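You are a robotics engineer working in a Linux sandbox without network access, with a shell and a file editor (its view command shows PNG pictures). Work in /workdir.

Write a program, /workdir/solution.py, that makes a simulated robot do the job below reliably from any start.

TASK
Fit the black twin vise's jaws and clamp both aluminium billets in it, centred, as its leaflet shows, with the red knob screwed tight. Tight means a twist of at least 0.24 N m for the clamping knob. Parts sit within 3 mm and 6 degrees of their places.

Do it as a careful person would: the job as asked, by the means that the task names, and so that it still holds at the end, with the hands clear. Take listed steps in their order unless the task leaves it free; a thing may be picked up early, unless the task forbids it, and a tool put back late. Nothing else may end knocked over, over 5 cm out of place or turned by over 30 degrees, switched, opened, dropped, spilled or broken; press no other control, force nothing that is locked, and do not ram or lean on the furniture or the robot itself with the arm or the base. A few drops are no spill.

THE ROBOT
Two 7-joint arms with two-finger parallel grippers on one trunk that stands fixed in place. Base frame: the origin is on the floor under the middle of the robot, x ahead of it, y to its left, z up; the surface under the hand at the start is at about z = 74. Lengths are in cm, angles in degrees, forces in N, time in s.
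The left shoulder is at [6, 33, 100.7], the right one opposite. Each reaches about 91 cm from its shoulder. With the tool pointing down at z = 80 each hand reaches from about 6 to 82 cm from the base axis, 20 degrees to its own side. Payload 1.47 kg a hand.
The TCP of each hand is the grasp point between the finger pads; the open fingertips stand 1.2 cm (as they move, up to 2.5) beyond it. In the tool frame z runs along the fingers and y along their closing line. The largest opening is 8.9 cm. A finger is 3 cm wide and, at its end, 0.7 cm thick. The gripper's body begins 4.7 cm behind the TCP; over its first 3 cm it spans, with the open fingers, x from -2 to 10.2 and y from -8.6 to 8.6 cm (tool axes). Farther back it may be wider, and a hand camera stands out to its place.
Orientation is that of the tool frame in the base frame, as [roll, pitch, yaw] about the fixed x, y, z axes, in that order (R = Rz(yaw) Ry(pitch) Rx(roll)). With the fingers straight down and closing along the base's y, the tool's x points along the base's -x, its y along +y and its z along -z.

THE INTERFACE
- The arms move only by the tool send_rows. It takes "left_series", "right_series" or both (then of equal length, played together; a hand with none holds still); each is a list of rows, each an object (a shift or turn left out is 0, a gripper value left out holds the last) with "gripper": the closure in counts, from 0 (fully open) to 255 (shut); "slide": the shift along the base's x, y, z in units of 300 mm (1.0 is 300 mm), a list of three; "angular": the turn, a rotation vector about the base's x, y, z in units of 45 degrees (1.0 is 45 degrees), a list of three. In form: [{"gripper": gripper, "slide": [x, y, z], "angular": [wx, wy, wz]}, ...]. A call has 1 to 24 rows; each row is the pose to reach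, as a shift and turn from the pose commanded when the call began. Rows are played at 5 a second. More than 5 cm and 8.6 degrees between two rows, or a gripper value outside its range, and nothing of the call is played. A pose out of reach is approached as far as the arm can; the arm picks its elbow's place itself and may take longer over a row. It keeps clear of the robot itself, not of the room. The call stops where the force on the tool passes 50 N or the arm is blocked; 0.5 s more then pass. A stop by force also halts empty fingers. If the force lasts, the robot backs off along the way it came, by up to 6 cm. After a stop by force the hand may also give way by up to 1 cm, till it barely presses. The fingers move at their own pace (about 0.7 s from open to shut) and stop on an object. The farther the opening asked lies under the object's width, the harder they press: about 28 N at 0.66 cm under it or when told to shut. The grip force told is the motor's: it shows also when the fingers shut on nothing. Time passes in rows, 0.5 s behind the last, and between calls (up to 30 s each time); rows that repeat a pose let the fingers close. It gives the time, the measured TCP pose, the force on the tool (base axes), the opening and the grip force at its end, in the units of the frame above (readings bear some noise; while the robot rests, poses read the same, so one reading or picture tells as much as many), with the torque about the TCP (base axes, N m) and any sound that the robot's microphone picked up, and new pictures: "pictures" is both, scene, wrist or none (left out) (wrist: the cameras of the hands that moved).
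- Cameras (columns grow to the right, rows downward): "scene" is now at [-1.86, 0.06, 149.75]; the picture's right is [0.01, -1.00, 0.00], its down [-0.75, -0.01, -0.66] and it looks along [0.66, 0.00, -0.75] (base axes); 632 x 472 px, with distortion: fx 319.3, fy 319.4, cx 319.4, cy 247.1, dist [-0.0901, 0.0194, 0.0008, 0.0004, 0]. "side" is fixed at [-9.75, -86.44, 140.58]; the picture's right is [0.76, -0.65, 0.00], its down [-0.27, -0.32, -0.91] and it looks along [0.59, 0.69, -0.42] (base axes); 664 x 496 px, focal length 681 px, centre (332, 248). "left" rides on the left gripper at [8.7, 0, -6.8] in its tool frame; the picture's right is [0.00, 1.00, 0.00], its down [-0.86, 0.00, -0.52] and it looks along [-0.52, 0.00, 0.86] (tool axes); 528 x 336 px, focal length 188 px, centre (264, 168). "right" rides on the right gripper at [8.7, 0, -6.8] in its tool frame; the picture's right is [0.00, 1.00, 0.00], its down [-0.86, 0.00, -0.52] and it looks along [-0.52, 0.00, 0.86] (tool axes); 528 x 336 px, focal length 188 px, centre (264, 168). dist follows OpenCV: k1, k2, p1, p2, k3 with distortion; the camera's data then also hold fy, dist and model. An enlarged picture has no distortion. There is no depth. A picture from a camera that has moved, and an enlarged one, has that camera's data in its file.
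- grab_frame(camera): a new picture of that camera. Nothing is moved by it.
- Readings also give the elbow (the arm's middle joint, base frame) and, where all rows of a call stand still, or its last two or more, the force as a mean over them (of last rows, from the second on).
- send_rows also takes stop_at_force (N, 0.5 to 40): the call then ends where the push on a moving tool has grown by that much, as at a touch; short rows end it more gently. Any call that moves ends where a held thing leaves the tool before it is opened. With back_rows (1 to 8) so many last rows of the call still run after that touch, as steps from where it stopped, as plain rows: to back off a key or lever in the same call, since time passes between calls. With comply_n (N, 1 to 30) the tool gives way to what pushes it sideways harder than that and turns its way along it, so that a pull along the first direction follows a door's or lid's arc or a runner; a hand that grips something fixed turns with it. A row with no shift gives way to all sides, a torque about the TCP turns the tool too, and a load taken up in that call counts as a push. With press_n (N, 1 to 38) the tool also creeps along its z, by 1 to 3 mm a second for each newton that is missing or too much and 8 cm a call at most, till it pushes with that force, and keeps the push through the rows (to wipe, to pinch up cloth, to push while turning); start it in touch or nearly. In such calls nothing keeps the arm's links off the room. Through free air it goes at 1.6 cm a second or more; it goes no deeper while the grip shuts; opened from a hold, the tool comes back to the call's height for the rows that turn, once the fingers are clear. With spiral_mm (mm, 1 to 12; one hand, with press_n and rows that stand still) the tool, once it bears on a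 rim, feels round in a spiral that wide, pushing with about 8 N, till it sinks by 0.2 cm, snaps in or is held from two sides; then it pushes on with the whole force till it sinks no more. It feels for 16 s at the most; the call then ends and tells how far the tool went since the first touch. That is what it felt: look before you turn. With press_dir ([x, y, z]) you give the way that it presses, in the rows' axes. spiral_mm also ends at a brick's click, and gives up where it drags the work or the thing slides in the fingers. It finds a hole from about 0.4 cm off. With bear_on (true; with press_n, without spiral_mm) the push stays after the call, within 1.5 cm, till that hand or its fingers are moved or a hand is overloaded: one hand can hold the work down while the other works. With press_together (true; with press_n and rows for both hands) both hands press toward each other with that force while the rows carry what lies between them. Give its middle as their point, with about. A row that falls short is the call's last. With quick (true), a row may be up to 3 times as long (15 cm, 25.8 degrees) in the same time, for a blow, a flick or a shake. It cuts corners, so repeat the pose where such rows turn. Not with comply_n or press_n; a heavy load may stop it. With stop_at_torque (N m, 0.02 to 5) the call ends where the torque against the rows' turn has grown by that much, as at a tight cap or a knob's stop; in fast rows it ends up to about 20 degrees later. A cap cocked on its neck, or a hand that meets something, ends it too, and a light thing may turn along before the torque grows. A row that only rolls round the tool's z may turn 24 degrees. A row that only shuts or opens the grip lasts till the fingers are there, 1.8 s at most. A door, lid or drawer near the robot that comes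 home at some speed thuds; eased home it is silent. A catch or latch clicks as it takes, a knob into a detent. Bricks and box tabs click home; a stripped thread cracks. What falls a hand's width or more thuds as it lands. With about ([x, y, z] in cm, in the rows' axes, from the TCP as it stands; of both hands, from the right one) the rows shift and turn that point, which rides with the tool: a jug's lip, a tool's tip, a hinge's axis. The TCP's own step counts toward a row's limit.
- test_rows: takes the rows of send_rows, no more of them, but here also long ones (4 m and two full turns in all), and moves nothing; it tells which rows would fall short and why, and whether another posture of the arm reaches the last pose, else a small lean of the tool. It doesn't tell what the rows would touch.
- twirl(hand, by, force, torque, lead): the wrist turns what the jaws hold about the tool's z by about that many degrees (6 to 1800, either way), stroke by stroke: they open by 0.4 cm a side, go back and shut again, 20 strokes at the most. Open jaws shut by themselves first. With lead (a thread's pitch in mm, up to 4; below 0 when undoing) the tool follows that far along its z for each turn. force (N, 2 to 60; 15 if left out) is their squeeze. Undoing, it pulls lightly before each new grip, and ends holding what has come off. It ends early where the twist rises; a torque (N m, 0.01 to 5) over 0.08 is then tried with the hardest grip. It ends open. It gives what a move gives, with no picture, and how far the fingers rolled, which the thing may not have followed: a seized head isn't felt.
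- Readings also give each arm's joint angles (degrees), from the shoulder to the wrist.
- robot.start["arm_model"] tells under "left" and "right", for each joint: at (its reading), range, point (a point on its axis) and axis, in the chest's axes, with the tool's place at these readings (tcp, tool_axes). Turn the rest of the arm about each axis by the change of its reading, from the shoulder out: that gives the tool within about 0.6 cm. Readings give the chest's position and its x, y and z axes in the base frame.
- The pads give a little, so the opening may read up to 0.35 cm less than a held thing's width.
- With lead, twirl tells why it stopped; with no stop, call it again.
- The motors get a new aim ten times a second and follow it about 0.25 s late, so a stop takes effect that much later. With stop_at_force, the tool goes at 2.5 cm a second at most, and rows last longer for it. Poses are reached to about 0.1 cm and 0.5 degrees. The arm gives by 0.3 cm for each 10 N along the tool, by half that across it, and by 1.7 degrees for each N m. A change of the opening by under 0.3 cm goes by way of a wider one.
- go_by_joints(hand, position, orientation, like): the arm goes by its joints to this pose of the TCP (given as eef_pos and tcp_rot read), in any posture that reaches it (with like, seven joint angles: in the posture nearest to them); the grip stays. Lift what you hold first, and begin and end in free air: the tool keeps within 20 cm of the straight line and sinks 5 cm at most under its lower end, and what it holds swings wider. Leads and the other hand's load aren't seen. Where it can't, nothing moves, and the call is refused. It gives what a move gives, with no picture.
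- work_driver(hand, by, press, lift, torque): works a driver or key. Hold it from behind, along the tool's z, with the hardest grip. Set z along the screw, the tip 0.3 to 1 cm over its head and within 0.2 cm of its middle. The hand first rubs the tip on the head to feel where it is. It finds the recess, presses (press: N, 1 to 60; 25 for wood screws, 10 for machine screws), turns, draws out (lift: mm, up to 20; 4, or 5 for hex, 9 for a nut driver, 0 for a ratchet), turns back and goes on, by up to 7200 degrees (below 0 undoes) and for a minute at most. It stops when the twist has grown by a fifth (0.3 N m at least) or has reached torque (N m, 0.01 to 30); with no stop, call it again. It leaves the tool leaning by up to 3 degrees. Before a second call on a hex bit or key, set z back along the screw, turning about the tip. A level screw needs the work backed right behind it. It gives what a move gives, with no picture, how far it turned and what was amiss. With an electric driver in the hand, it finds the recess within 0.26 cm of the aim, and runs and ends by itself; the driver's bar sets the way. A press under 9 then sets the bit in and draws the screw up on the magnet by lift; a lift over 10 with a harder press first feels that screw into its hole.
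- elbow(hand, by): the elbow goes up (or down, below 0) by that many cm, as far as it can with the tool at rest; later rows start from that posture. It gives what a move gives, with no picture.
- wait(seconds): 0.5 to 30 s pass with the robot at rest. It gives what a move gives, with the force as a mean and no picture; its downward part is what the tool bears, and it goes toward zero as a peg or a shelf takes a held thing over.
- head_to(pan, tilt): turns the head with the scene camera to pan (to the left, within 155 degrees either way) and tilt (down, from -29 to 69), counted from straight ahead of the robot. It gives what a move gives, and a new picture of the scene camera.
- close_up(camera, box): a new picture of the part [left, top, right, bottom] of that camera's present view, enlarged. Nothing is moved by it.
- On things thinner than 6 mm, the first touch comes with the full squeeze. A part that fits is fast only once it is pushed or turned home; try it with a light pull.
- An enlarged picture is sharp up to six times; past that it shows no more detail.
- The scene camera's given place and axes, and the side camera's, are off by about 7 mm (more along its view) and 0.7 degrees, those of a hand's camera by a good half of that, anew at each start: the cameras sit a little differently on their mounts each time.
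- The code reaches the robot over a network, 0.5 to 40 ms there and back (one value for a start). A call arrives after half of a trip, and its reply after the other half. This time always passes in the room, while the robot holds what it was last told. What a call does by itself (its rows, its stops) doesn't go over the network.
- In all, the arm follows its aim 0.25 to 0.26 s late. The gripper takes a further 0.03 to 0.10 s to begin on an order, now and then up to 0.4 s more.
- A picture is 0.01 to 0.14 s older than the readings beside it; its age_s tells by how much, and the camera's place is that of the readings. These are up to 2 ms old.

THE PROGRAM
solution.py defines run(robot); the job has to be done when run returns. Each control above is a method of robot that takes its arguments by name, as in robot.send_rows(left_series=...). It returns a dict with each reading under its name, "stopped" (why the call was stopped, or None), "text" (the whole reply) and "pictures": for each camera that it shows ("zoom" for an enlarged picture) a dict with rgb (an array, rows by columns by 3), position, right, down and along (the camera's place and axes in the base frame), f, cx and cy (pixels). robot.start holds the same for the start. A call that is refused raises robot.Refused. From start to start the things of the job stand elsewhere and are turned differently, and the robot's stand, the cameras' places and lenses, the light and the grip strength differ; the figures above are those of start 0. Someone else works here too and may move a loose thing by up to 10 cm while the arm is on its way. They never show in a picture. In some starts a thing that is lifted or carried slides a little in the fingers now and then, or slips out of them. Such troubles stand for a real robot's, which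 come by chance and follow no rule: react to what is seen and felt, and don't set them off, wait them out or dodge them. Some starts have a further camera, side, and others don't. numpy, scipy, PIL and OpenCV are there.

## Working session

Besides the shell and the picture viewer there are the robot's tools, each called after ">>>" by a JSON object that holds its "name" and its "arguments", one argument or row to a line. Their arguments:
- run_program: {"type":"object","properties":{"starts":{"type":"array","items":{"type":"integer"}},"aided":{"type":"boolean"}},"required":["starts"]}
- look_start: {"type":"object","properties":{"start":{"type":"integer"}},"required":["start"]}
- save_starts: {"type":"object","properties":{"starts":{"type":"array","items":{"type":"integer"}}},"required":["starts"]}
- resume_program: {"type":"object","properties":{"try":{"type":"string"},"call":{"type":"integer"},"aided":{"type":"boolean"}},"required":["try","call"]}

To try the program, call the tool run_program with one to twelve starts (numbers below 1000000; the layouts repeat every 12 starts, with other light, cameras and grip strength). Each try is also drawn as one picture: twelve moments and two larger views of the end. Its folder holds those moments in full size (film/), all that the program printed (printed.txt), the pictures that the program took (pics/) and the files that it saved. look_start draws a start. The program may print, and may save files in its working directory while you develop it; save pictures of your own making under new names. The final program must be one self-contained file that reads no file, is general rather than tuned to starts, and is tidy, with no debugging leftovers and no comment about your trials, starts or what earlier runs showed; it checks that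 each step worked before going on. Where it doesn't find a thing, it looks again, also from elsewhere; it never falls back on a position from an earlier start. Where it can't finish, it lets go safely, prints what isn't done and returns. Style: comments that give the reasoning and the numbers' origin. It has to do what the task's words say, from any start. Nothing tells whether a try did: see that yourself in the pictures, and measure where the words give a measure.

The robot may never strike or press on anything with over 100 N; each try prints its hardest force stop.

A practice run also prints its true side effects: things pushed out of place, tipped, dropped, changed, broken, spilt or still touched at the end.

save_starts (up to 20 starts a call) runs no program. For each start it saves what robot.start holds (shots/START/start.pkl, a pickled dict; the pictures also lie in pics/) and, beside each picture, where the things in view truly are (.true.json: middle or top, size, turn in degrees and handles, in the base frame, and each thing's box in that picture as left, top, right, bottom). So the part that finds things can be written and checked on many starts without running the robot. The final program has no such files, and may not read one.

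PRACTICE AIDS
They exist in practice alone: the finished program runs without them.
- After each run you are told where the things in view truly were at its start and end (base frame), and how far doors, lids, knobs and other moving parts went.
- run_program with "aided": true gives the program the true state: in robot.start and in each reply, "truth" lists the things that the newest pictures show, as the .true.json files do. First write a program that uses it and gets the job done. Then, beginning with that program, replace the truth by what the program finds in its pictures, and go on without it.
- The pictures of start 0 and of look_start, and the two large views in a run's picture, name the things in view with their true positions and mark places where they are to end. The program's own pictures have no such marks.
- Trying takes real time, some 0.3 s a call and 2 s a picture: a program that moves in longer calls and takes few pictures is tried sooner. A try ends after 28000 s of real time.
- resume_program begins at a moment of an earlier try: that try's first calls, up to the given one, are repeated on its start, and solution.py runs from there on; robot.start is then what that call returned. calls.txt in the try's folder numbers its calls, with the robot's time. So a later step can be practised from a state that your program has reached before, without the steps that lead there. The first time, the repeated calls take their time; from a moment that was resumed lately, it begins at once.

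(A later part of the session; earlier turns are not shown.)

>>> {"name": "run_program", "arguments": {
  "starts": [600,601,602,603,604,605,606,607,608,609,610,611]
}}

```text
start 600: the program ran to its end; ended at 572 s after 389 calls; force stops 0; side effects: none; picture: runs/025_start600/film.png
truly, at the start (base frame, cm): fixed jaw middle [57.7, 11.4, 75.1], turned -85.0 degrees; sliding jaw middle [67.8, 24.0, 75.1], turned -93.0 degrees; aluminium billet middle [75.0, 15.9, 75.7], turned 1.0 degrees; fixed jaw middle [56.5, -9.0, 75.1], turned 105.0 degrees; sliding jaw middle [56.0, -19.3, 75.1], turned 125.0 degrees; aluminium billet middle [67.0, -20.0, 75.7], turned -29.0 degrees; brass wedge middle [66.6, 15.8, 75.6], turned -74.0 degrees; clamping knob middle [62.7, -30.6, 75.8], turned -90.0 degrees
truly, at the end (base frame, cm): fixed jaw middle [68.0, 5.7, 81.1], turned 90.0 degrees; sliding jaw middle [68.0, -0.9, 81.1], turned 90.0 degrees; aluminium billet middle [68.1, 2.2, 83.1], turned -90.0 degrees; fixed jaw middle [68.0, -11.7, 81.1], turned -90.0 degrees; sliding jaw middle [68.0, -5.1, 81.1], turned -90.0 degrees; aluminium billet middle [68.2, -8.1, 83.1], turned 90.0 degrees; brass wedge middle [68.0, -3.0, 81.8], turned -90.0 degrees; clamping knob middle [68.0, -3.0, 85.2], turned -168.0 degrees; collet chuck middle [67.5, 69.5, 80.9], turned -50.0 degrees; gold collet middle [64.9, 37.0, 76.0], turned -90.0 degrees; twist drill middle [64.9, 31.0, 79.2], turned -90.0 degrees
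Setback: the aluminium billet is not where it was seen
Done: both billets are clamped and the knob is tight.

start 601: the program ran to its end; ended at 570 s after 381 calls; force stops 0; side effects: none; picture: runs/025_start601/film.png
truly, at the start (base frame, cm): fixed jaw middle [55.8, 5.5, 75.1], turned -106.0 degrees; sliding jaw middle [55.8, 15.3, 75.1], turned -102.0 degrees; aluminium billet middle [75.3, 16.5, 75.7], turned 30.0 degrees; fixed jaw middle [62.5, -20.5, 75.1], turned 89.0 degrees; sliding jaw middle [74.4, -23.3, 75.1], turned 88.0 degrees; aluminium billet middle [80.0, -11.2, 75.7], turned 5.0 degrees; brass wedge middle [66.4, 14.2, 75.6], turned -112.0 degrees; clamping knob middle [81.2, -29.6, 75.8], turned -76.0 degrees
truly, at the end (base frame, cm): fixed jaw middle [68.0, 5.7, 81.1], turned 90.0 degrees; sliding jaw middle [68.0, -0.8, 81.1], turned 90.0 degrees; aluminium billet middle [67.8, 2.2, 83.1], turned -90.0 degrees; fixed jaw middle [68.0, -11.7, 81.1], turned -90.0 degrees; sliding jaw middle [68.0, -5.1, 81.1], turned -90.0 degrees; aluminium billet middle [68.1, -8.1, 83.1], turned 90.0 degrees; brass wedge middle [68.1, -3.0, 81.8], turned -90.0 degrees; clamping knob middle [68.0, -3.0, 85.2], turned 149.0 degrees; collet chuck middle [67.5, 69.5, 80.9], turned -50.0 degrees; gold collet middle [64.9, 37.0, 76.0], turned -90.0 degrees
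Done: both billets are clamped and the knob is tight.

start 602: the program ran to its end; ended at 560 s after 374 calls; force stops 0; side effects: none; picture: runs/025_start602/film.png
truly, at the start (base frame, cm): fixed jaw middle [60.6, 11.2, 75.1], turned -68.0 degrees; sliding jaw middle [59.9, 22.2, 75.1], turned -97.0 degrees; aluminium billet middle [70.4, 13.5, 75.7], turned -9.0 degrees; fixed jaw middle [58.6, -20.7, 75.1], turned 102.0 degrees; sliding jaw middle [72.8, -21.5, 75.1], turned 90.0 degrees; aluminium billet middle [76.0, -14.9, 75.7], turned -2.0 degrees; brass wedge middle [78.9, 26.1, 75.6], turned -78.0 degrees; clamping knob middle [70.2, -30.7, 75.8], turned -122.0 degrees; twist drill middle [64.9, 31.0, 79.2], turned -90.0 degrees; gold collet middle [64.9, 37.0, 76.0], turned -90.0 degrees; ruby stylus middle [71.1, 31.0, 78.6], turned -90.0 degrees; collet nut middle [71.1, 36.8, 77.1], turned -90.0 degrees
truly, at the end (base frame, cm): fixed jaw middle [68.0, 5.7, 81.1], turned 90.0 degrees; sliding jaw middle [68.0, -0.9, 81.1], turned 90.0 degrees; aluminium billet middle [67.9, 2.1, 83.1], turned 90.0 degrees; fixed jaw middle [68.0, -11.7, 81.1], turned -90.0 degrees; sliding jaw middle [68.0, -5.1, 81.1], turned -90.0 degrees; aluminium billet middle [68.0, -8.2, 83.1], turned 90.0 degrees; brass wedge middle [68.0, -3.0, 81.8], turned -90.0 degrees; clamping knob middle [68.0, -3.0, 85.2], turned -116.0 degrees; collet chuck middle [67.5, 69.5, 80.9], turned -50.0 degrees; gold collet middle [64.9, 37.0, 76.0], turned -90.0 degrees
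Setback: the fingers met something at the fixed jaw
Done: both billets are clamped and the knob is tight.

start 603: the program ran to its end; ended at 746 s after 513 calls; force stops 0; side effects: none; picture: runs/025_start603/film.png
truly, at the start (base frame, cm): fixed jaw middle [57.7, 2.7, 75.1], turned -116.0 degrees; sliding jaw middle [53.1, 15.4, 75.1], turned -72.0 degrees; aluminium billet middle [78.7, 13.8, 75.7], turned -27.0 degrees; fixed jaw middle [61.9, -21.9, 75.1], turned 97.0 degrees; sliding jaw middle [57.3, -30.2, 75.1], turned 99.0 degrees; aluminium billet middle [75.5, -21.1, 75.7], turned -22.0 degrees; brass wedge middle [68.4, 12.2, 75.6], turned -99.0 degrees; clamping knob middle [76.8, -30.4, 75.8], turned -109.0 degrees; twist drill middle [64.9, 31.0, 79.2], turned -90.0 degrees
truly, at the end (base frame, cm): fixed jaw middle [68.0, 5.7, 81.1], turned 90.0 degrees; sliding jaw middle [68.0, -0.9, 81.1], turned 90.0 degrees; aluminium billet middle [68.0, 2.2, 83.1], turned -90.0 degrees; fixed jaw middle [68.0, -11.7, 81.1], turned -90.0 degrees; sliding jaw middle [68.0, -5.1, 81.1], turned -90.0 degrees; aluminium billet middle [68.0, -8.2, 83.1], turned -90.0 degrees; brass wedge middle [68.0, -3.0, 81.8], turned -90.0 degrees; clamping knob middle [68.0, -3.0, 85.2], turned 76.0 degrees; collet chuck middle [67.5, 69.5, 80.9], turned -50.0 degrees; gold collet middle [64.9, 37.0, 76.0], turned -90.0 degrees; twist drill middle [64.9, 31.0, 79.2], turned -90.0 degrees
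Setback: the fingers did not close on the fixed jaw as they should
Setback: the brass wedge did not come along
Done: both billets are clamped and the knob is tight.

start 604: the program ran to its end; ended at 652 s after 440 calls; force stops 0; side effects: none; picture: runs/025_start604/film.png
truly, at the start (base frame, cm): fixed jaw middle [56.7, 11.5, 75.1], turned -87.0 degrees; sliding jaw middle [70.0, 22.7, 75.1], turned -59.0 degrees; aluminium billet middle [75.2, 14.2, 75.7], turned 19.0 degrees; fixed jaw middle [57.3, -16.3, 75.1], turned 64.0 degrees; sliding jaw middle [69.3, -21.7, 75.1], turned 116.0 degrees; aluminium billet middle [78.8, -20.9, 75.7], turned 34.0 degrees; brass wedge middle [66.1, 11.6, 75.6], turned -83.0 degrees; clamping knob middle [71.6, -30.4, 75.8], turned -93.0 degrees
truly, at the end (base frame, cm): fixed jaw middle [68.0, 5.7, 81.1], turned 90.0 degrees; sliding jaw middle [68.0, -0.9, 81.1], turned 90.0 degrees; aluminium billet middle [68.0, 2.2, 83.1], turned -90.0 degrees; fixed jaw middle [68.0, -11.7, 81.1], turned -90.0 degrees; sliding jaw middle [68.0, -5.1, 81.1], turned -90.0 degrees; aluminium billet middle [68.0, -8.1, 83.1], turned 90.0 degrees; brass wedge middle [68.1, -3.0, 81.8], turned -90.0 degrees; clamping knob middle [68.0, -3.0, 85.2], turned -101.0 degrees; collet chuck middle [67.5, 69.5, 80.9], turned -50.0 degrees; gold collet middle [64.9, 37.0, 76.0], turned -90.0 degrees; twist drill middle [64.9, 31.0, 79.2], turned -90.0 degrees
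Setback: the fixed jaw did not come along
Setback: the fingers did not close on the fixed jaw as they should
Done: both billets are clamped and the knob is tight.

start 605: the program ran to its end; ended at 565 s after 369 calls; force stops 0; side effects: none; picture: runs/025_start605/film.png
truly, at the start (base frame, cm): fixed jaw middle [64.2, 14.6, 75.1], turned -85.0 degrees; sliding jaw middle [53.0, 9.9, 75.1], turned -80.0 degrees; aluminium billet middle [74.0, 13.6, 75.7], turned 25.0 degrees; fixed jaw middle [62.8, -16.5, 75.1], turned 54.0 degrees; sliding jaw middle [54.6, -29.0, 75.1], turned 116.0 degrees; aluminium billet middle [79.2, -17.9, 75.7], turned 4.0 degrees; brass wedge middle [74.6, 25.0, 75.6], turned -88.0 degrees; clamping knob middle [72.7, -28.5, 75.8], turned -66.0 degrees; twist drill middle [64.9, 31.0, 79.2], turned -90.0 degrees; gold collet middle [64.9, 37.0, 76.0], turned -90.0 degrees; ruby stylus middle [71.1, 31.0, 78.6], turned -90.0 degrees; collet nut middle [71.1, 36.8, 77.1], turned -90.0 degrees
truly, at the end (base frame, cm): fixed jaw middle [68.0, 5.7, 81.1], turned 90.0 degrees; sliding jaw middle [68.0, -0.8, 81.1], turned 90.0 degrees; aluminium billet middle [68.2, 2.2, 83.1], turned -90.0 degrees; fixed jaw middle [68.0, -11.7, 81.1], turned -90.0 degrees; sliding jaw middle [68.0, -5.1, 81.1], turned -90.0 degrees; aluminium billet middle [68.2, -8.2, 83.1], turned 90.0 degrees; brass wedge middle [68.1, -3.0, 81.8], turned 90.0 degrees; clamping knob middle [68.0, -3.0, 85.2], turned 82.0 degrees; collet chuck middle [67.5, 69.5, 80.9], turned -50.0 degrees; gold collet middle [64.9, 37.0, 76.0], turned -90.0 degrees
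Done: both billets are clamped and the knob is tight.

start 606: the program ran to its end; ended at 571 s after 452 calls; force stops 0; side effects: none; picture: runs/025_start606/film.png
truly, at the start (base frame, cm): fixed jaw middle [55.0, 8.3, 75.1], turned -87.0 degrees; sliding jaw middle [54.1, 21.2, 75.1], turned -61.0 degrees; aluminium billet middle [73.5, 12.5, 75.7], turned 24.0 degrees; fixed jaw middle [55.0, -13.2, 75.1], turned 128.0 degrees; sliding jaw middle [72.9, -20.9, 75.1], turned 59.0 degrees; aluminium billet middle [82.4, -13.9, 75.7], turned -5.0 degrees; brass wedge middle [75.5, 24.8, 75.6], turned -78.0 degrees; clamping knob middle [63.1, -23.7, 75.8], turned -82.0 degrees; twist drill middle [64.9, 31.0, 79.2], turned -90.0 degrees; gold collet middle [64.9, 37.0, 76.0], turned -90.0 degrees; ruby stylus middle [71.1, 31.0, 78.6], turned -90.0 degrees
truly, at the end (base frame, cm): fixed jaw middle [68.0, 5.7, 81.1], turned 90.0 degrees; sliding jaw middle [68.0, -0.9, 81.1], turned 90.0 degrees; aluminium billet middle [68.0, 2.2, 83.1], turned -90.0 degrees; fixed jaw middle [68.0, -11.7, 81.1], turned -90.0 degrees; sliding jaw middle [68.0, -5.1, 81.1], turned -90.0 degrees; aluminium billet middle [68.0, -8.2, 83.1], turned 90.0 degrees; brass wedge middle [68.0, -3.0, 81.8], turned 90.0 degrees; clamping knob middle [68.0, -3.0, 85.2], turned -56.0 degrees; collet chuck middle [67.5, 69.5, 80.9], turned -50.0 degrees; gold collet middle [64.9, 37.0, 76.0], turned -90.0 degrees
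Done: both billets are clamped and the knob is tight.

start 607: the program ran to its end; ended at 552 s after 367 calls; force stops 0; side effects: none; picture: runs/025_start607/film.png
truly, at the start (base frame, cm): fixed jaw middle [59.5, 12.1, 75.1], turned -76.0 degrees; sliding jaw middle [64.7, 20.8, 75.1], turned -73.0 degrees; aluminium billet middle [74.1, 13.2, 75.7], turned -7.0 degrees; fixed jaw middle [52.2, -16.2, 75.1], turned 76.0 degrees; sliding jaw middle [77.3, -20.4, 75.1], turned 108.0 degrees; aluminium billet middle [79.6, -10.7, 75.7], turned 29.0 degrees; brass wedge middle [75.8, 23.1, 75.6], turned -92.0 degrees; clamping knob middle [67.1, -23.5, 75.8], turned -81.0 degrees; twist drill middle [64.9, 31.0, 79.2], turned -90.0 degrees; gold collet middle [64.9, 37.0, 76.0], turned -90.0 degrees; ruby stylus middle [71.1, 31.0, 78.6], turned -90.0 degrees
truly, at the end (base frame, cm): fixed jaw middle [68.0, 5.7, 81.1], turned 90.0 degrees; sliding jaw middle [68.0, -0.9, 81.1], turned 90.0 degrees; aluminium billet middle [68.0, 2.2, 83.1], turned 90.0 degrees; fixed jaw middle [68.0, -11.7, 81.1], turned -90.0 degrees; sliding jaw middle [68.0, -5.1, 81.1], turned -90.0 degrees; aluminium billet middle [68.0, -8.2, 83.1], turned 90.0 degrees; brass wedge middle [68.0, -3.0, 81.8], turned -90.0 degrees; clamping knob middle [68.0, -3.0, 85.2], turned -84.0 degrees; collet chuck middle [67.5, 69.5, 80.9], turned -50.0 degrees; gold collet middle [64.9, 37.0, 76.0], turned -90.0 degrees; twist drill middle [64.9, 31.0, 79.2], turned -90.0 degrees
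Setback: the fixed jaw is not where it was seen
Done: both billets are clamped and the knob is tight.

start 608: the program ran to its end; ended at 617 s after 403 calls; force stops 0; side effects: none; picture: runs/025_start608/film.png
truly, at the start (base frame, cm): fixed jaw middle [61.8, 12.8, 75.1], turned -67.0 degrees; sliding jaw middle [67.5, 24.3, 75.1], turned -130.0 degrees; aluminium billet middle [75.3, 14.2, 75.7], turned -28.0 degrees; fixed jaw middle [67.4, -21.5, 75.1], turned 97.0 degrees; sliding jaw middle [58.3, -15.1, 75.1], turned 87.0 degrees; aluminium billet middle [77.6, -21.6, 75.7], turned 23.0 degrees; brass wedge middle [76.8, 21.8, 75.6], turned -86.0 degrees; clamping knob middle [86.6, -24.6, 75.8], turned -98.0 degrees; twist drill middle [64.9, 31.0, 79.2], turned -90.0 degrees; gold collet middle [64.9, 37.0, 76.0], turned -90.0 degrees; ruby stylus middle [71.1, 31.0, 78.6], turned -90.0 degrees; collet nut middle [71.1, 36.8, 77.1], turned -90.0 degrees
truly, at the end (base frame, cm): fixed jaw middle [68.0, 5.7, 81.1], turned 90.0 degrees; sliding jaw middle [68.0, -0.9, 81.1], turned 89.0 degrees; aluminium billet middle [68.1, 2.1, 83.1], turned -91.0 degrees; fixed jaw middle [68.0, -11.7, 81.1], turned -90.0 degrees; sliding jaw middle [68.0, -5.1, 81.1], turned -90.0 degrees; aluminium billet middle [68.1, -8.2, 83.1], turned -90.0 degrees; brass wedge middle [68.0, -3.0, 81.8], turned -91.0 degrees; clamping knob middle [68.0, -3.0, 85.2], turned -86.0 degrees; collet chuck middle [67.5, 69.5, 80.9], turned -50.0 degrees; gold collet middle [64.9, 37.0, 76.0], turned -90.0 degrees; twist drill middle [64.9, 31.0, 79.2], turned -90.0 degrees
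Setback: the fingers did not close on the sliding jaw as they should
Done: both billets are clamped and the knob is tight.

start 609: the program ran to its end; ended at 539 s after 375 calls; force stops 0; side effects: none; picture: runs/025_start609/film.png
truly, at the start (base frame, cm): fixed jaw middle [57.9, 5.1, 75.1], turned -112.0 degrees; sliding jaw middle [60.3, 19.0, 75.1], turned -94.0 degrees; aluminium billet middle [77.5, 15.0, 75.7], turned 21.0 degrees; fixed jaw middle [58.1, -14.7, 75.1], turned 121.0 degrees; sliding jaw middle [64.7, -26.6, 75.1], turned 111.0 degrees; aluminium billet middle [77.8, -22.1, 75.7], turned -1.0 degrees; brass wedge middle [64.4, 12.2, 75.6], turned -106.0 degrees; clamping knob middle [76.3, -30.6, 75.8], turned -126.0 degrees; twist drill middle [64.9, 31.0, 79.2], turned -90.0 degrees; gold collet middle [64.9, 37.0, 76.0], turned -90.0 degrees; ruby stylus middle [71.1, 31.0, 78.6], turned -90.0 degrees; collet nut middle [71.1, 36.8, 77.1], turned -90.0 degrees; touch probe middle [77.3, 34.0, 77.5], turned -90.0 degrees
truly, at the end (base frame, cm): fixed jaw middle [68.0, -11.7, 81.1], turned -90.0 degrees; sliding jaw middle [68.0, -0.9, 81.1], turned 90.0 degrees; aluminium billet middle [68.0, 2.2, 83.1], turned -90.0 degrees; fixed jaw middle [68.0, 5.7, 81.1], turned 90.0 degrees; sliding jaw middle [68.0, -5.1, 81.1], turned -90.0 degrees; aluminium billet middle [68.0, -8.2, 83.1], turned -90.0 degrees; brass wedge middle [67.9, -3.0, 81.8], turned -90.0 degrees; clamping knob middle [68.0, -3.0, 85.2], turned 41.0 degrees; collet chuck middle [67.5, 69.5, 80.9], turned -50.0 degrees; gold collet middle [64.9, 37.0, 76.0], turned -90.0 degrees
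Done: both billets are clamped and the knob is tight.

start 610: the program ran to its end; ended at 565 s after 366 calls; force stops 0; side effects: none; picture: runs/025_start610/film.png
truly, at the start (base frame, cm): fixed jaw middle [59.9, 12.5, 75.1], turned -77.0 degrees; sliding jaw middle [60.5, 22.2, 75.1], turned -63.0 degrees; aluminium billet middle [79.0, 15.7, 75.7], turned -5.0 degrees; fixed jaw middle [55.7, -14.4, 75.1], turned 111.0 degrees; sliding jaw middle [62.9, -29.0, 75.1], turned 124.0 degrees; aluminium billet middle [72.5, -19.4, 75.7], turned -33.0 degrees; brass wedge middle [74.0, 24.9, 75.6], turned -108.0 degrees; clamping knob middle [74.6, -29.9, 75.8], turned -80.0 degrees; twist drill middle [64.9, 31.0, 79.2], turned -90.0 degrees
truly, at the end (base frame, cm): fixed jaw middle [68.0, 5.7, 81.1], turned 90.0 degrees; sliding jaw middle [68.0, -0.9, 81.1], turned 90.0 degrees; aluminium billet middle [68.1, 2.2, 83.1], turned -90.0 degrees; fixed jaw middle [68.0, -11.7, 81.1], turned -90.0 degrees; sliding jaw middle [68.0, -5.1, 81.1], turned -90.0 degrees; aluminium billet middle [68.0, -8.2, 83.1], turned 89.0 degrees; brass wedge middle [68.0, -3.0, 81.8], turned 90.0 degrees; clamping knob middle [68.0, -3.0, 85.2], turned -177.0 degrees; collet chuck middle [67.5, 69.5, 80.9], turned -50.0 degrees; gold collet middle [64.9, 37.0, 76.0], turned -90.0 degrees
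Setback: the brass wedge is not where it was seen
Done: both billets are clamped and the knob is tight.

start 611: the program ran to its end; ended at 566 s after 381 calls; force stops 0; side effects: none; picture: runs/025_start611/film.png
truly, at the start (base frame, cm): fixed jaw middle [54.4, 8.8, 75.1], turned -59.0 degrees; sliding jaw middle [71.5, 24.6, 75.1], turned -81.0 degrees; aluminium billet middle [74.7, 11.3, 75.7], turned 26.0 degrees; fixed jaw middle [58.2, -19.4, 75.1], turned 81.0 degrees; sliding jaw middle [60.9, -27.8, 75.1], turned 80.0 degrees; aluminium billet middle [75.7, -18.3, 75.7], turned -31.0 degrees; brass wedge middle [63.5, 11.9, 75.6], turned -78.0 degrees; clamping knob middle [86.9, -28.6, 75.8], turned -128.0 degrees; twist drill middle [64.9, 31.0, 79.2], turned -90.0 degrees; gold collet middle [64.9, 37.0, 76.0], turned -90.0 degrees; ruby stylus middle [71.1, 31.0, 78.6], turned -90.0 degrees; collet nut middle [71.1, 36.8, 77.1], turned -90.0 degrees
truly, at the end (base frame, cm): fixed jaw middle [68.0, 5.7, 81.1], turned 90.0 degrees; sliding jaw middle [68.0, -0.9, 81.1], turned 90.0 degrees; aluminium billet middle [68.1, 2.1, 83.1], turned -90.0 degrees; fixed jaw middle [68.0, -11.7, 81.1], turned -90.0 degrees; sliding jaw middle [68.0, -5.1, 81.1], turned -90.0 degrees; aluminium billet middle [67.9, -8.2, 83.1], turned 90.0 degrees; brass wedge middle [67.9, -3.0, 81.8], turned -90.0 degrees; clamping knob middle [68.0, -3.0, 85.2], turned 91.0 degrees; collet chuck middle [67.5, 69.5, 80.9], turned -50.0 degrees; gold collet middle [64.9, 37.0, 76.0], turned -90.0 degrees; twist drill middle [64.9, 31.0, 79.2], turned -90.0 degrees
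Done: both billets are clamped and the knob is tight.
```

View /workdir/runs/025_start603/film.png

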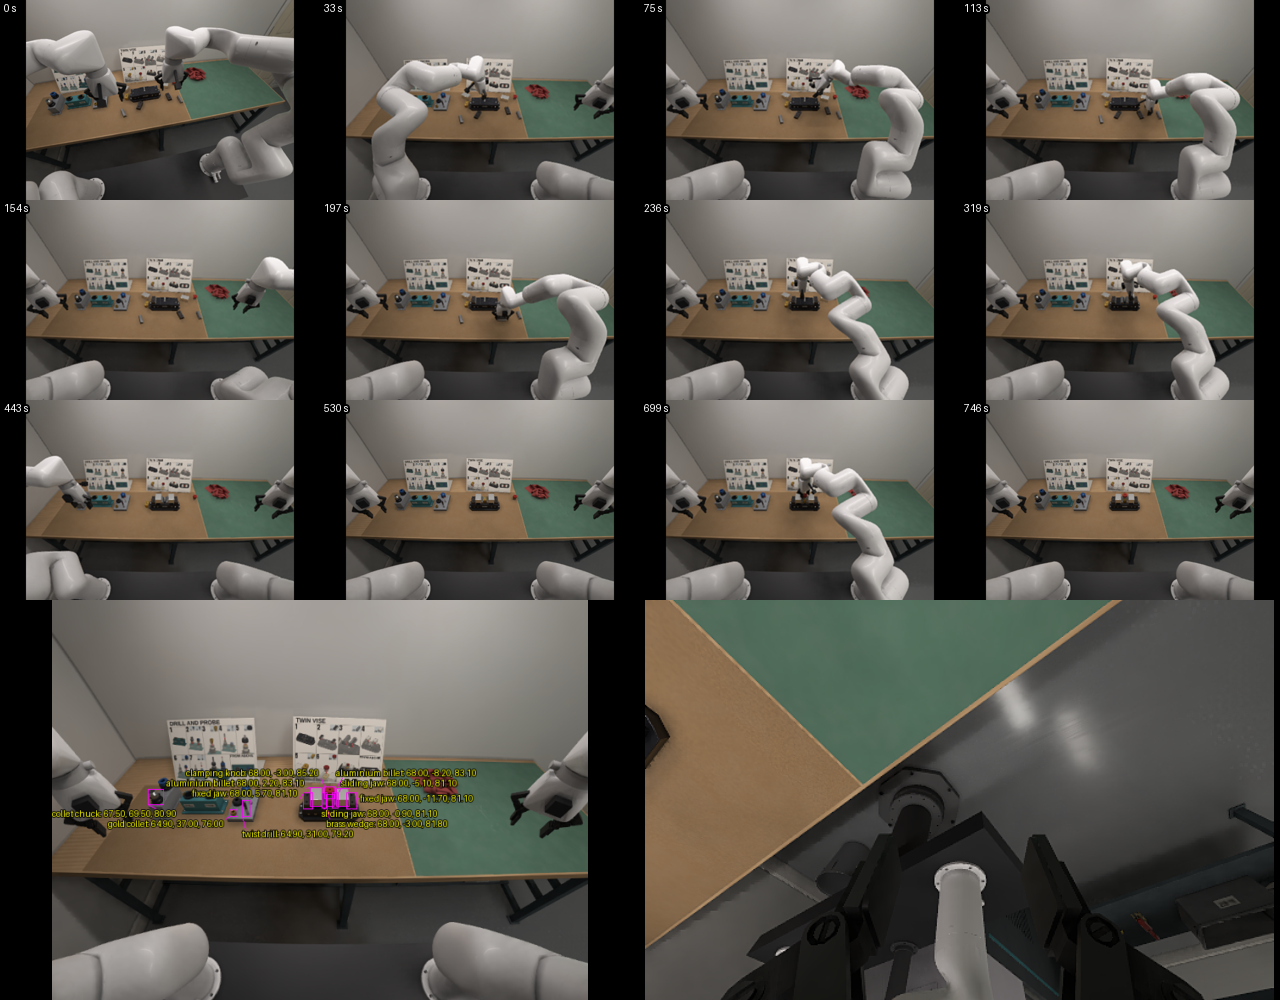

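```bash
cd /workdir && cp -r src src_v5 && cp solution.py solution_v5_final.bak && sed -n 1,470p solution.py
```

```text
"""Fits the twin vise and clamps both billets in it.

The leaflet's order: the two fixed jaws onto their pins, the two sliding jaws beside the stud, a billet
between each pair of jaws, the wedge over the stud, and the knob, screwed tight.

Everything is measured by laying the edges of known shapes onto pictures. First the vise is found, and the
cameras are calibrated on it. Then, part by part: the head looks where the loose parts lie, a hand and a
grasp are chosen that are clear at both ends of the way, the part is measured from close by and again in
the fingers, it is let down by feel, and a last look checks that it sits. After a setback (a part moved,
slipped or jammed) the hands are freed and the table is looked over afresh.
"""

from collections import Counter
from contextlib import suppress
from copy import copy
from itertools import product

import cv2
import numpy as np
from numpy.linalg import inv, norm
from scipy import ndimage
from scipy.optimize import least_squares
from scipy.spatial import ConvexHull, cKDTree
from scipy.spatial.transform import Rotation


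class Setback(Exception):
    """A step did not work; it may after another look."""


class GiveUp(Exception):
    """The job cannot go on."""


# ---------------------------------------------------------------------------
# Poses: 4 x 4 matrices, in cm; angles in degrees
# ---------------------------------------------------------------------------

UP = np.array([0.0, 0.0, 1.0])


def turn(vector):
    return cv2.Rodrigues(np.radians(np.asarray(vector, float)))[0]


def frame(place=(0, 0, 0), axes=np.eye(3)):
    pose = np.eye(4)
    pose[:3, :3], pose[:3, 3] = axes, place
    return pose


def level(x=0.0, y=0.0, z=0.0, yaw=0.0):
    return frame((x, y, z), turn(UP * yaw))


def about(point, vector):
    return frame(point, turn(vector)) @ frame(-point)


def swing(start, end):
    """The shortest turn that takes one unit vector onto another."""
    axis = np.cross(start, end) + (0, 1e-9, 0)
    return axis / norm(axis) * np.degrees(np.arctan2(norm(axis), start @ end))


def raised(pose, height):
    return level(z=height) @ pose


def apply(pose, points):
    return np.asarray(points) @ pose[:3, :3].T + pose[:3, 3]


def nudged(pose, step, axes=np.eye(3)):
    """The pose shifted by step[:3] and turned in place by step[3:], both in these axes."""
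    return frame(pose[:3, 3] + axes @ step[:3], turn(axes @ step[3:]) @ pose[:3, :3])


def offset(start, end):
    """The step that nudges start onto end."""
    spin = Rotation.from_matrix(end[:3, :3] @ start[:3, :3].T).as_rotvec(degrees=True)
    return np.r_[end[:3, 3] - start[:3, 3], spin]


def bearing(vector):
    return np.degrees(np.arctan2(vector[1], vector[0]))


def slant(vector):
    """The angle of a unit vector from straight up."""
    return np.degrees(np.arccos(np.clip(vector[2], -1, 1)))


def wrap(angle):
    return (angle + 180) % 360 - 180


def span(reach, step):
    count = round(reach / step)
    return np.arange(-count, count + 1) * step


def grid(*ticks):
    return np.stack(np.meshgrid(*ticks, indexing="ij"), -1).astype(float)


# ---------------------------------------------------------------------------
# The kit. All sizes were measured in close-ups from the hand cameras.
# ---------------------------------------------------------------------------

class Shape:
    """A rigid thing: the edges that show in pictures, and the convex lumps it is made of."""

    def __init__(self, name):
        self.name = name
        self.edges = np.zeros((0, 2, 3))  # short pieces, each matched on its own
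        self.hulls, self.lumps = [], []   # a lump is kept as its bounding planes
        self.corners = np.zeros((0, 3))

    def line(self, start, end, piece=0.7):
        points = np.linspace(start, end, max(round(norm(np.subtract(end, start)) / piece), 1) + 1)
        self.edges = np.r_[self.edges, np.stack([points[:-1], points[1:]], 1)]

    def loop(self, points, piece=0.7):
        for start, end in zip(points, np.roll(points, -1, 0)):
            self.line(start, end, piece)

    def lump(self, *rings):
        self.hulls.append(ConvexHull(np.concatenate(rings)))
        self.lumps.append(np.unique(self.hulls[-1].equations.round(6), axis=0))
        self.corners = np.r_[self.corners, self.hulls[-1].points]

    @property
    def middle(self):
        return (self.corners.max(0) + self.corners.min(0)) / 2

    def lumps_at(self, pose):
        return [planes @ inv(pose) for planes in self.lumps]

    def skin(self, spacing):
        """Points all over the surface."""
        points = [self.corners]
        for hull in self.hulls:
            for a, b, c in hull.points[hull.simplices]:
                ticks = np.linspace(0, 1, int(2 * max(norm(b - a), norm(c - a)) / spacing) + 2)
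                shares = grid(ticks, ticks).reshape(-1, 2)
                points.append(a + shares[shares.sum(1) < 1.0001] @ [b - a, c - a])
        points = np.concatenate(points)
        return points[np.unique((points / spacing).round(), axis=0, return_index=True)[1]]


def circle(x, y, z, radius, count=12):
    """A polygon whose sides run along this circle on average."""
    angles = np.arange(count) * 2 * np.pi / count
    radius /= np.cos(np.pi / count) ** (2 / 3)
    return np.c_[x + radius * np.cos(angles), y + radius * np.sin(angles), np.full(count, z)]


def oblong(x, y, z):
    return np.array([[-x, -y, z], [x, -y, z], [x, y, z], [-x, y, z]], float)


def block(*ranges):
    return grid(*ranges).reshape(-1, 3)


def widened(points, margin):
    return (points[:, None] + block(*[(-margin, margin)] * 3)).reshape(-1, 3)


def bar(name, length, outline, pieces, holes=()):
    """A part with one (x, z) outline all along y; its origin is under the middle of its top."""
    shape = Shape(name)
    near, far = (np.insert(np.array(outline, float), 1, y, axis=1) for y in (-length / 2, length / 2))
    shape.loop(near)
    shape.loop(far)
    for start, end in zip(near, far):
        shape.line(start, end)
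    for piece in pieces:
        shape.lump(near[piece], far[piece])
    for (x, y, radius), z in product(holes, (0, near[:, 2].max())):
        shape.loop(circle(x, y, z, radius, 10))
    return shape


def knob_shape():
    shape = Shape("clamping knob")
    for z, radius, count in ((3.7, 0.43, 10), (3.7, 1.79, 20), (2.29, 1.86, 20), (0.3, 1.25, 12)):
        shape.loop(circle(0, 0, z, radius, count))
    for low, high, radius in ((2.2, 3.7, 1.75), (0.3, 2.2, 0.8), (0, 0.3, 1.24)):
        shape.lump(circle(0, 0, low, radius, 20), circle(0, 0, high, radius, 20))
    return shape


def vise_shape():
    """The origin is the middle of the bed, x runs along it."""
    shape = Shape("vise")
    shape.loop(oblong(11, 4.2, 0), 1.0)
    shape.lump(oblong(11, 4.2, 0), oblong(11, 4.2, -4.4))
    half = np.array([(10.4, -5.55), (12.69, -2.95), (12.69, 2.95), (10.4, 5.55)])
    flange = np.insert(np.r_[half, -half], 2, -4.4, axis=1)
    shape.loop(flange, 3.0)
    shape.lump(flange, flange * [1, 1, 0] - UP * BED_HEIGHT)
    # The rim of the pocket that takes the sliding jaws.
    shape.loop(oblong(3.96, 4.2, 0.45), 1.0)
    shape.loop(oblong(3.46, 3.56, 0.45), 1.0)
    for side in (-1, 1):
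        shape.lump(block((-3.96, 3.96), (3.56 * side, 4.2 * side), (0, 0.45)))
        shape.lump(block((3.46 * side, 3.96 * side), (-4.2, 4.2), (0, 0.45)))
    # Dowel pins, stud and the collar at the stud's foot.
    for x, y, top in [(x, y, PIN_TOP) for x in (-9.1, 9.1) for y in (-2, 2)] + [(0, 0, STUD_TOP)]:
        shape.loop(circle(x, y, top - 0.12, 0.4))
        shape.lump(circle(x, y, 0, 0.39), circle(x, y, top - 0.12, 0.39), circle(x, y, top, 0.27))
    shape.loop(circle(0, 0, 0.29, 0.7))
    shape.edges -= 0.06 * UP  # they are bevelled, and show that much under the faces
    return shape


BED_HEIGHT, PIN_TOP, STUD_TOP = 6.0, 1.48, 4.42
VISE = vise_shape()
# A jaw is a body with a ledge toward +x. The seam between the two tells its underside from its top.
JAW_PIECES = [[0, 1, 5, 6], [1, 2, 3, 4]]
FIXED = bar("fixed jaw", 7,
            [(-1.5, 0), (1.5, 0), (2.05, 0), (2.05, 1.4), (1.5, 1.4), (1.5, 2.2), (-1.5, 2.2)],
            JAW_PIECES, holes=[(-0.1, -2, 0.43), (-0.1, 2, 0.43)])
SLIDING = bar("sliding jaw", 7,
              [(-1.3, 0), (0.74, 0), (1.2, 0), (1.2, 1.4), (0.74, 1.4), (0.74, 2.2), (-0.74, 2.2)],
              JAW_PIECES)
BILLET = bar("aluminium billet", 7, [(-2.25, 0), (2.25, 0), (2.25, 3.5), (-2.25, 3.5)], [[0, 1, 2, 3]])
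WEDGE = bar("brass wedge", 5, [(-0.9, 0), (0.9, 0), (1.4, 2.05), (1.4, 3.2), (-1.4, 3.2), (-1.4, 2.05)],
            [[0, 1, 2, 3, 4, 5]], holes=[(0, 0, 0.47)])
KNOB = knob_shape()
JAWS = (FIXED, SLIDING)
SAME_AFTER = {FIXED: 360, SLIDING: 360, BILLET: 180, WEDGE: 180, KNOB: 15}  # degrees about z
# The turns about y at which a part lies firmly on a face, and from how far off it settles on that face:
# two thirds of the angle at which it would topple.
RESTS = {FIXED: {0: 35, -90: 20, 127: 8, 180: 30}, SLIDING: {0: 33, -104: 26, 127: 10, 180: 20},
         BILLET: {0: 33, 90: 24}, WEDGE: {0: 18, 76: 30, 180: 28}, KNOB: {0: 18, 76: 30, 180: 30}}


def twins(shape):
    """The moves, in its own frame, that leave a part as it was."""
    moves = [level(yaw=yaw) for yaw in range(0, 360, SAME_AFTER[shape])]
    if shape is BILLET:
        moves += [move @ about(shape.middle, (0, 180, 0)) for move in moves]
    return moves


def mismatch(shape, pose, other):
    """The step from a part's pose to the nearest twin of another, in the part's axes."""
    steps = [offset(np.eye(4), inv(pose) @ other @ twin) for twin in twins(shape)]
    return min(steps, key=norm) * [1, 1, 1, 1, 1, shape is not KNOB]


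def upright(shape, pose):
    return any(slant((pose @ twin)[:, 2]) < 12 for twin in twins(shape))


def rolled(shape, angle):
    """The part turned about its y axis, with its middle over the origin and its lowest edge at z = 0."""
    pose = frame(axes=turn((0, angle, 0))) @ frame(-shape.middle)
    return raised(pose, -apply(pose, shape.corners)[:, 2].min())


class Seat:
    """A part's place in the vise, and the way in.

    The part is let down, and then moved on by finish (its own axes) to end at pose. It meets its first
    guide entry cm above where it is let down, and is past that guide if it bears less than proud above.
    """

    def __init__(self, shape, pose, entry, proud, finish=(0, 0, 0)):
        self.shape, self.pose, self.entry, self.proud = shape, pose, entry, proud
        self.finish, self.depth = np.array(finish, float), entry - finish[2]

    def has(self, miss):
        """Whether a part with this mismatch is in place.

        Once it is down, its guides hold it, and the limits allow for the picture's error. Only a billet is
        free along the jaws; there the limit is well within the task's 3 mm.
        """
        limits = (0.4, 0.22 if self.shape is BILLET else 0.4, max(self.proud, 0.28), 3, 5.5, 5)
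        return (np.abs(miss) < limits).all()

    def guides(self, miss):
        """Whether a part with this mismatch is down in the guides, wherever along the jaws."""
        limits = (0.45, 3 if self.shape is BILLET else 0.4, max(self.proud, 0.16) - self.finish[2], 3, 5.5, 5)
        return (np.abs(miss) < limits).all()


def both_ends(shape, pose, *way_in):
    return [Seat(shape, level(yaw=yaw) @ pose, *way_in) for yaw in (0, 180)]


# The leaflet's steps. The fixed jaws go over the pins. The sliding jaws go inside the rim, and are then
# pushed back to the collar, to leave the billets room between the jaws' lips. The wedge need not go all the
# way: the knob drives it home. The knob's thread takes 0.26 under the stud's top; six turns make it tight.
STEPS = [both_ends(FIXED, level(x=-9.0), PIN_TOP, 0.25),
         both_ends(SLIDING, level(x=2.0), 0.45, 0.16, (-0.16, 0, 0)),
         both_ends(BILLET, level(x=5.13, z=1.4), 0.8, 0.25),
         [Seat(WEDGE, level(z=0.5), STUD_TOP, 0.5)],
         [Seat(KNOB, level(z=3.5), 0.26, 0.08, (0, 0, -0.66))]]


# ---------------------------------------------------------------------------
# Measuring: a shape's edges are laid onto the edges in pictures
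# ---------------------------------------------------------------------------

class View:
    """A picture without distortion, where its camera was, and the lumps of the fingers before it."""

    def __init__(self, rgb, focal, centre, pose, fingers=()):
        self.rgb, self.focal, self.pose, self.fingers = rgb, focal, pose, fingers
        self.centre = np.array(centre) - 0.5  # counted from the first pixel's middle
        self.size = np.array(rgb.shape[1::-1])
        self.smooth = cv2.blur(rgb, (3, 3))
        # Square roots give the black parts' edges about the weight of the bright ones'.
        self.tones = cv2.GaussianBlur(np.sqrt((rgb + np.float32(10)) * 400), (0, 0), 0.8)

    def pixels(self, points):
        local = apply(inv(self.pose), points)
        return local[..., :2] / np.maximum(local[..., 2:], 0.01) * self.focal + self.centre

    def shows(self, pixels):
        return ((pixels > 3) & (pixels < self.size - 4)).all(-1)

    def scale(self, pose):
        """Pixels per cm at this pose."""
        return self.focal / max((inv(self.pose) @ pose)[2, 3], 5.0)

    def box(self, points, margin):
        """The corners of the part of the picture that holds the points, at least 40 pixels across."""
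        pixels = self.pixels(points)
        low = np.clip(pixels.min(0) - margin, 0, self.size - 40).astype(int)
        return low, np.clip(pixels.max(0) + margin, low + 40, self.size).astype(int)

    def cut(self, points, margin):
        low, high = self.box(points, margin)
        return View(self.rgb[low[1]:high[1], low[0]:high[0]], self.focal, self.centre + 0.5 - low,
                    self.pose, self.fingers)


def sample(image, pixels):
    table = pixels.reshape(len(pixels), -1, 2).astype(np.float32)
    values = cv2.remap(image, table, None, cv2.INTER_LINEAR, borderMode=cv2.BORDER_REPLICATE)
    return values.reshape(pixels.shape[:-1] + image.shape[2:])


def hidden(points, eye, lumps):
    """Which of the points have one of the lumps between them and the eye."""
    covered = np.zeros(len(points), bool)
    for planes in lumps:
        height = points @ planes[:, :3].T + planes[:, 3] + 0.03  # a lump's own edges stay outside it
        climb = (eye - points) @ planes[:, :3].T
        climb[np.abs(climb) < 1e-9] = 1e-9
        cut = -height / climb
        enter = np.where(climb < 0, cut, 0).max(1, initial=0)
        leave = np.where(climb > 0, cut, 1).min(1, initial=1)
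        covered |= enter < leave
    return covered


def edges_in_sight(view, shape, pose, cover):
    """The edge pieces that the view shows: their middles (shape's frame), runs and normals (pixels)."""
    edges = apply(pose, shape.edges)
    ends = view.pixels(edges)
    runs = ends[:, 1] - ends[:, 0]
    seen = view.shows(ends.mean(1)) & (norm(runs, axis=1) > 1)
    seen &= ~hidden(edges.mean(1), view.pose[:3, 3], [*shape.lumps_at(pose), *cover, *view.fingers])
    runs = runs[seen]
    return shape.edges[seen].mean(1), runs, runs[:, ::-1] * [1, -1] / norm(runs, axis=1, keepdims=True)


def edge_field(view, blur):
    """The direction of the picture's edges, spread over blur pixels."""
    tones = cv2.GaussianBlur(view.tones, (0, 0), max(blur, 0.5))
    across, down = (cv2.Sobel(tones, cv2.CV_32F, *way, scale=max(blur, 1) / 8) for way in ((1, 0), (0, 1)))
    # The gradient's doubled angle ignores which side is the brighter; its length levels off at 1.
    xx, yy, xy = (across ** 2).sum(2), (down ** 2).sum(2), (across * down).sum(2)
    return np.dstack([xx - yy, 2 * xy]) / (xx + yy + 25)[..., None]


def agreement(view, field, shape, pose, shifts, cover=()):
    """For each shift of the pose and each edge piece in sight: how well the field agrees, 0 to 1."""
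    points, _, normals = edges_in_sight(view, shape, pose, cover)
    if not len(points):
        return np.zeros((len(shifts), 0))
    wanted = np.c_[normals[:, 0] ** 2 - normals[:, 1] ** 2, 2 * normals.prod(1)]
    return np.maximum((sample(field, view.pixels(apply(pose, points) + shifts[:, None])) * wanted).sum(2), 0)


def search(views, shape, poses, shifts, blur, cover=()):
    """Of all these poses, each moved by all these shifts, the one whose edges agree best within blur cm."""
    corners = np.concatenate([apply(pose, shape.corners) for pose in poses])
    scores = np.zeros((len(poses), len(shifts)))
    for view in views:
        scale = view.scale(poses[0])
        view = view.cut(corners, 10 + 1.5 * scale * np.abs(shifts).max())
        field = edge_field(view, blur * scale)
        scores += [agreement(view, field, shape, pose, shifts, cover).sum(1) for pose in poses]
    pose, shift = np.unravel_index(scores.argmax(), scores.shape)
    return frame(shifts[shift]) @ poses[pose] if scores.any() else poses[0]


def match(view, shape, pose, cover, reach):
    """For each edge piece in sight, the likeliest picture edge within reach (pixels) across it."""
    points, runs, normals = edges_in_sight(view, shape, pose, cover)
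    middles = view.pixels(apply(pose, points))
    if not len(points):
        return points, middles, normals, np.zeros(0)
    steps = span(reach + 1, 0.5)
    taps = (middles[:, None, None] + normals[:, None, None] * steps[:, None, None]
            + runs[:, None, None] * np.linspace(-0.4, 0.4, 7)[:, None])
    profile = sample(view.tones, taps).mean(2)
    slope = norm(profile[:, 2:] - profile[:, :-2], axis=2)
    before, at, after, steps = slope[:, :-2], slope[:, 1:-1], slope[:, 2:], steps[2:-2]
    merit = ((at > before) & (at >= after)) * np.sqrt(at) * np.exp(-0.85 * (steps / reach) ** 2)
    pick = np.arange(len(points)), merit.argmax(1)
    before, at, after = before[pick], at[pick], after[pick]
    shift = steps[pick[1]] + 0.25 * np.clip((before - after) / (before - 2 * at + after - 1e-6), -1, 1)
    strength = (merit[pick] > 0) * at ** 2 / (at ** 2 + 4 ** 2)  # grain gives slopes of 1 to 2
    return points, middles + normals * shift[:, None], normals, strength


class Fit:
    """The pose near guess at which the shape's edges lie on those in the views.

    play is how far the guess may be off (three shifts and three turns, in these axes), reach how far
    edges are sought at first (cm), cover the lumps of other things that may hide it. Afterwards share
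    tells what part of the edges in sight was found, and support how many pieces that is.
    """

    def __init__(self, views, shape, guess, play, reach, cover=(), axes=np.eye(3)):
        step, prior = np.zeros(6), np.diag(np.array(play, float) ** -2)
        for shrink in (1, 0.7, 0.5, 0.35, 0.25, 0.1, 0):
            reaches = [max(max(reach * shrink, 0.07) * view.scale(guess), 2.5) for view in views]
            matches = [match(view, shape, nudged(guess, step, axes), cover, within)
                       for view, within in zip(views, reaches)]

            def misses(trial):
                pose = nudged(guess, trial, axes)
                return np.concatenate([((view.pixels(apply(pose, points)) - aims) * normals).sum(1)
                                       for view, (points, aims, normals, _) in zip(views, matches)])

            strength = np.concatenate([found[3] for found in matches])
            width = np.repeat(reaches, [len(found[3]) for found in matches]) / 2
            miss = misses(step)
            slopes = np.array([misses(step + 1e-3 * way) - miss for way in np.eye(6)]).T / 1e-3
            change = np.zeros(6)
            for _ in range(6):  # reweighted, so that wrong matches drop out
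                weight = strength / (1 + ((miss + slopes @ change) / width) ** 2) ** 2
                firmness = slopes.T @ (slopes * (weight / width ** 2)[:, None]) + prior
                change = -np.linalg.solve(firmness, slopes.T @ (weight / width ** 2 * miss) + prior @ step)
            step = step + change
        self.shape, self.pose, self.spread = shape, nudged(guess, step, axes), inv(firmness)
        self.support = (strength / (1 + ((miss + slopes @ change) / width) ** 4)).sum()
        self.share = self.support / max(len(strength), 15)


# ---------------------------------------------------------------------------
# Finding things in the head's view
# ---------------------------------------------------------------------------

TABLE_Z = 74.0                         # as the task gives it, until the vise has been measured
WORK_X, WORK_Y = (40, 100), (-52, 52)  # the part of the table that the hands and their cameras get over
FARTHEST = 94                          # no part is sought beyond this x: even a leaning hand ends there

# What a part's upper faces look like beside the vise's bed, which takes out the light and the camera's
# cast: logarithms of brightness, of green over red and of blue over red.
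LOOKS = {FIXED: (0.25, -0.08, -0.19), SLIDING: (0.9, -0.02, -0.09), BILLET: (1.25, -0.02, -0.12),
```

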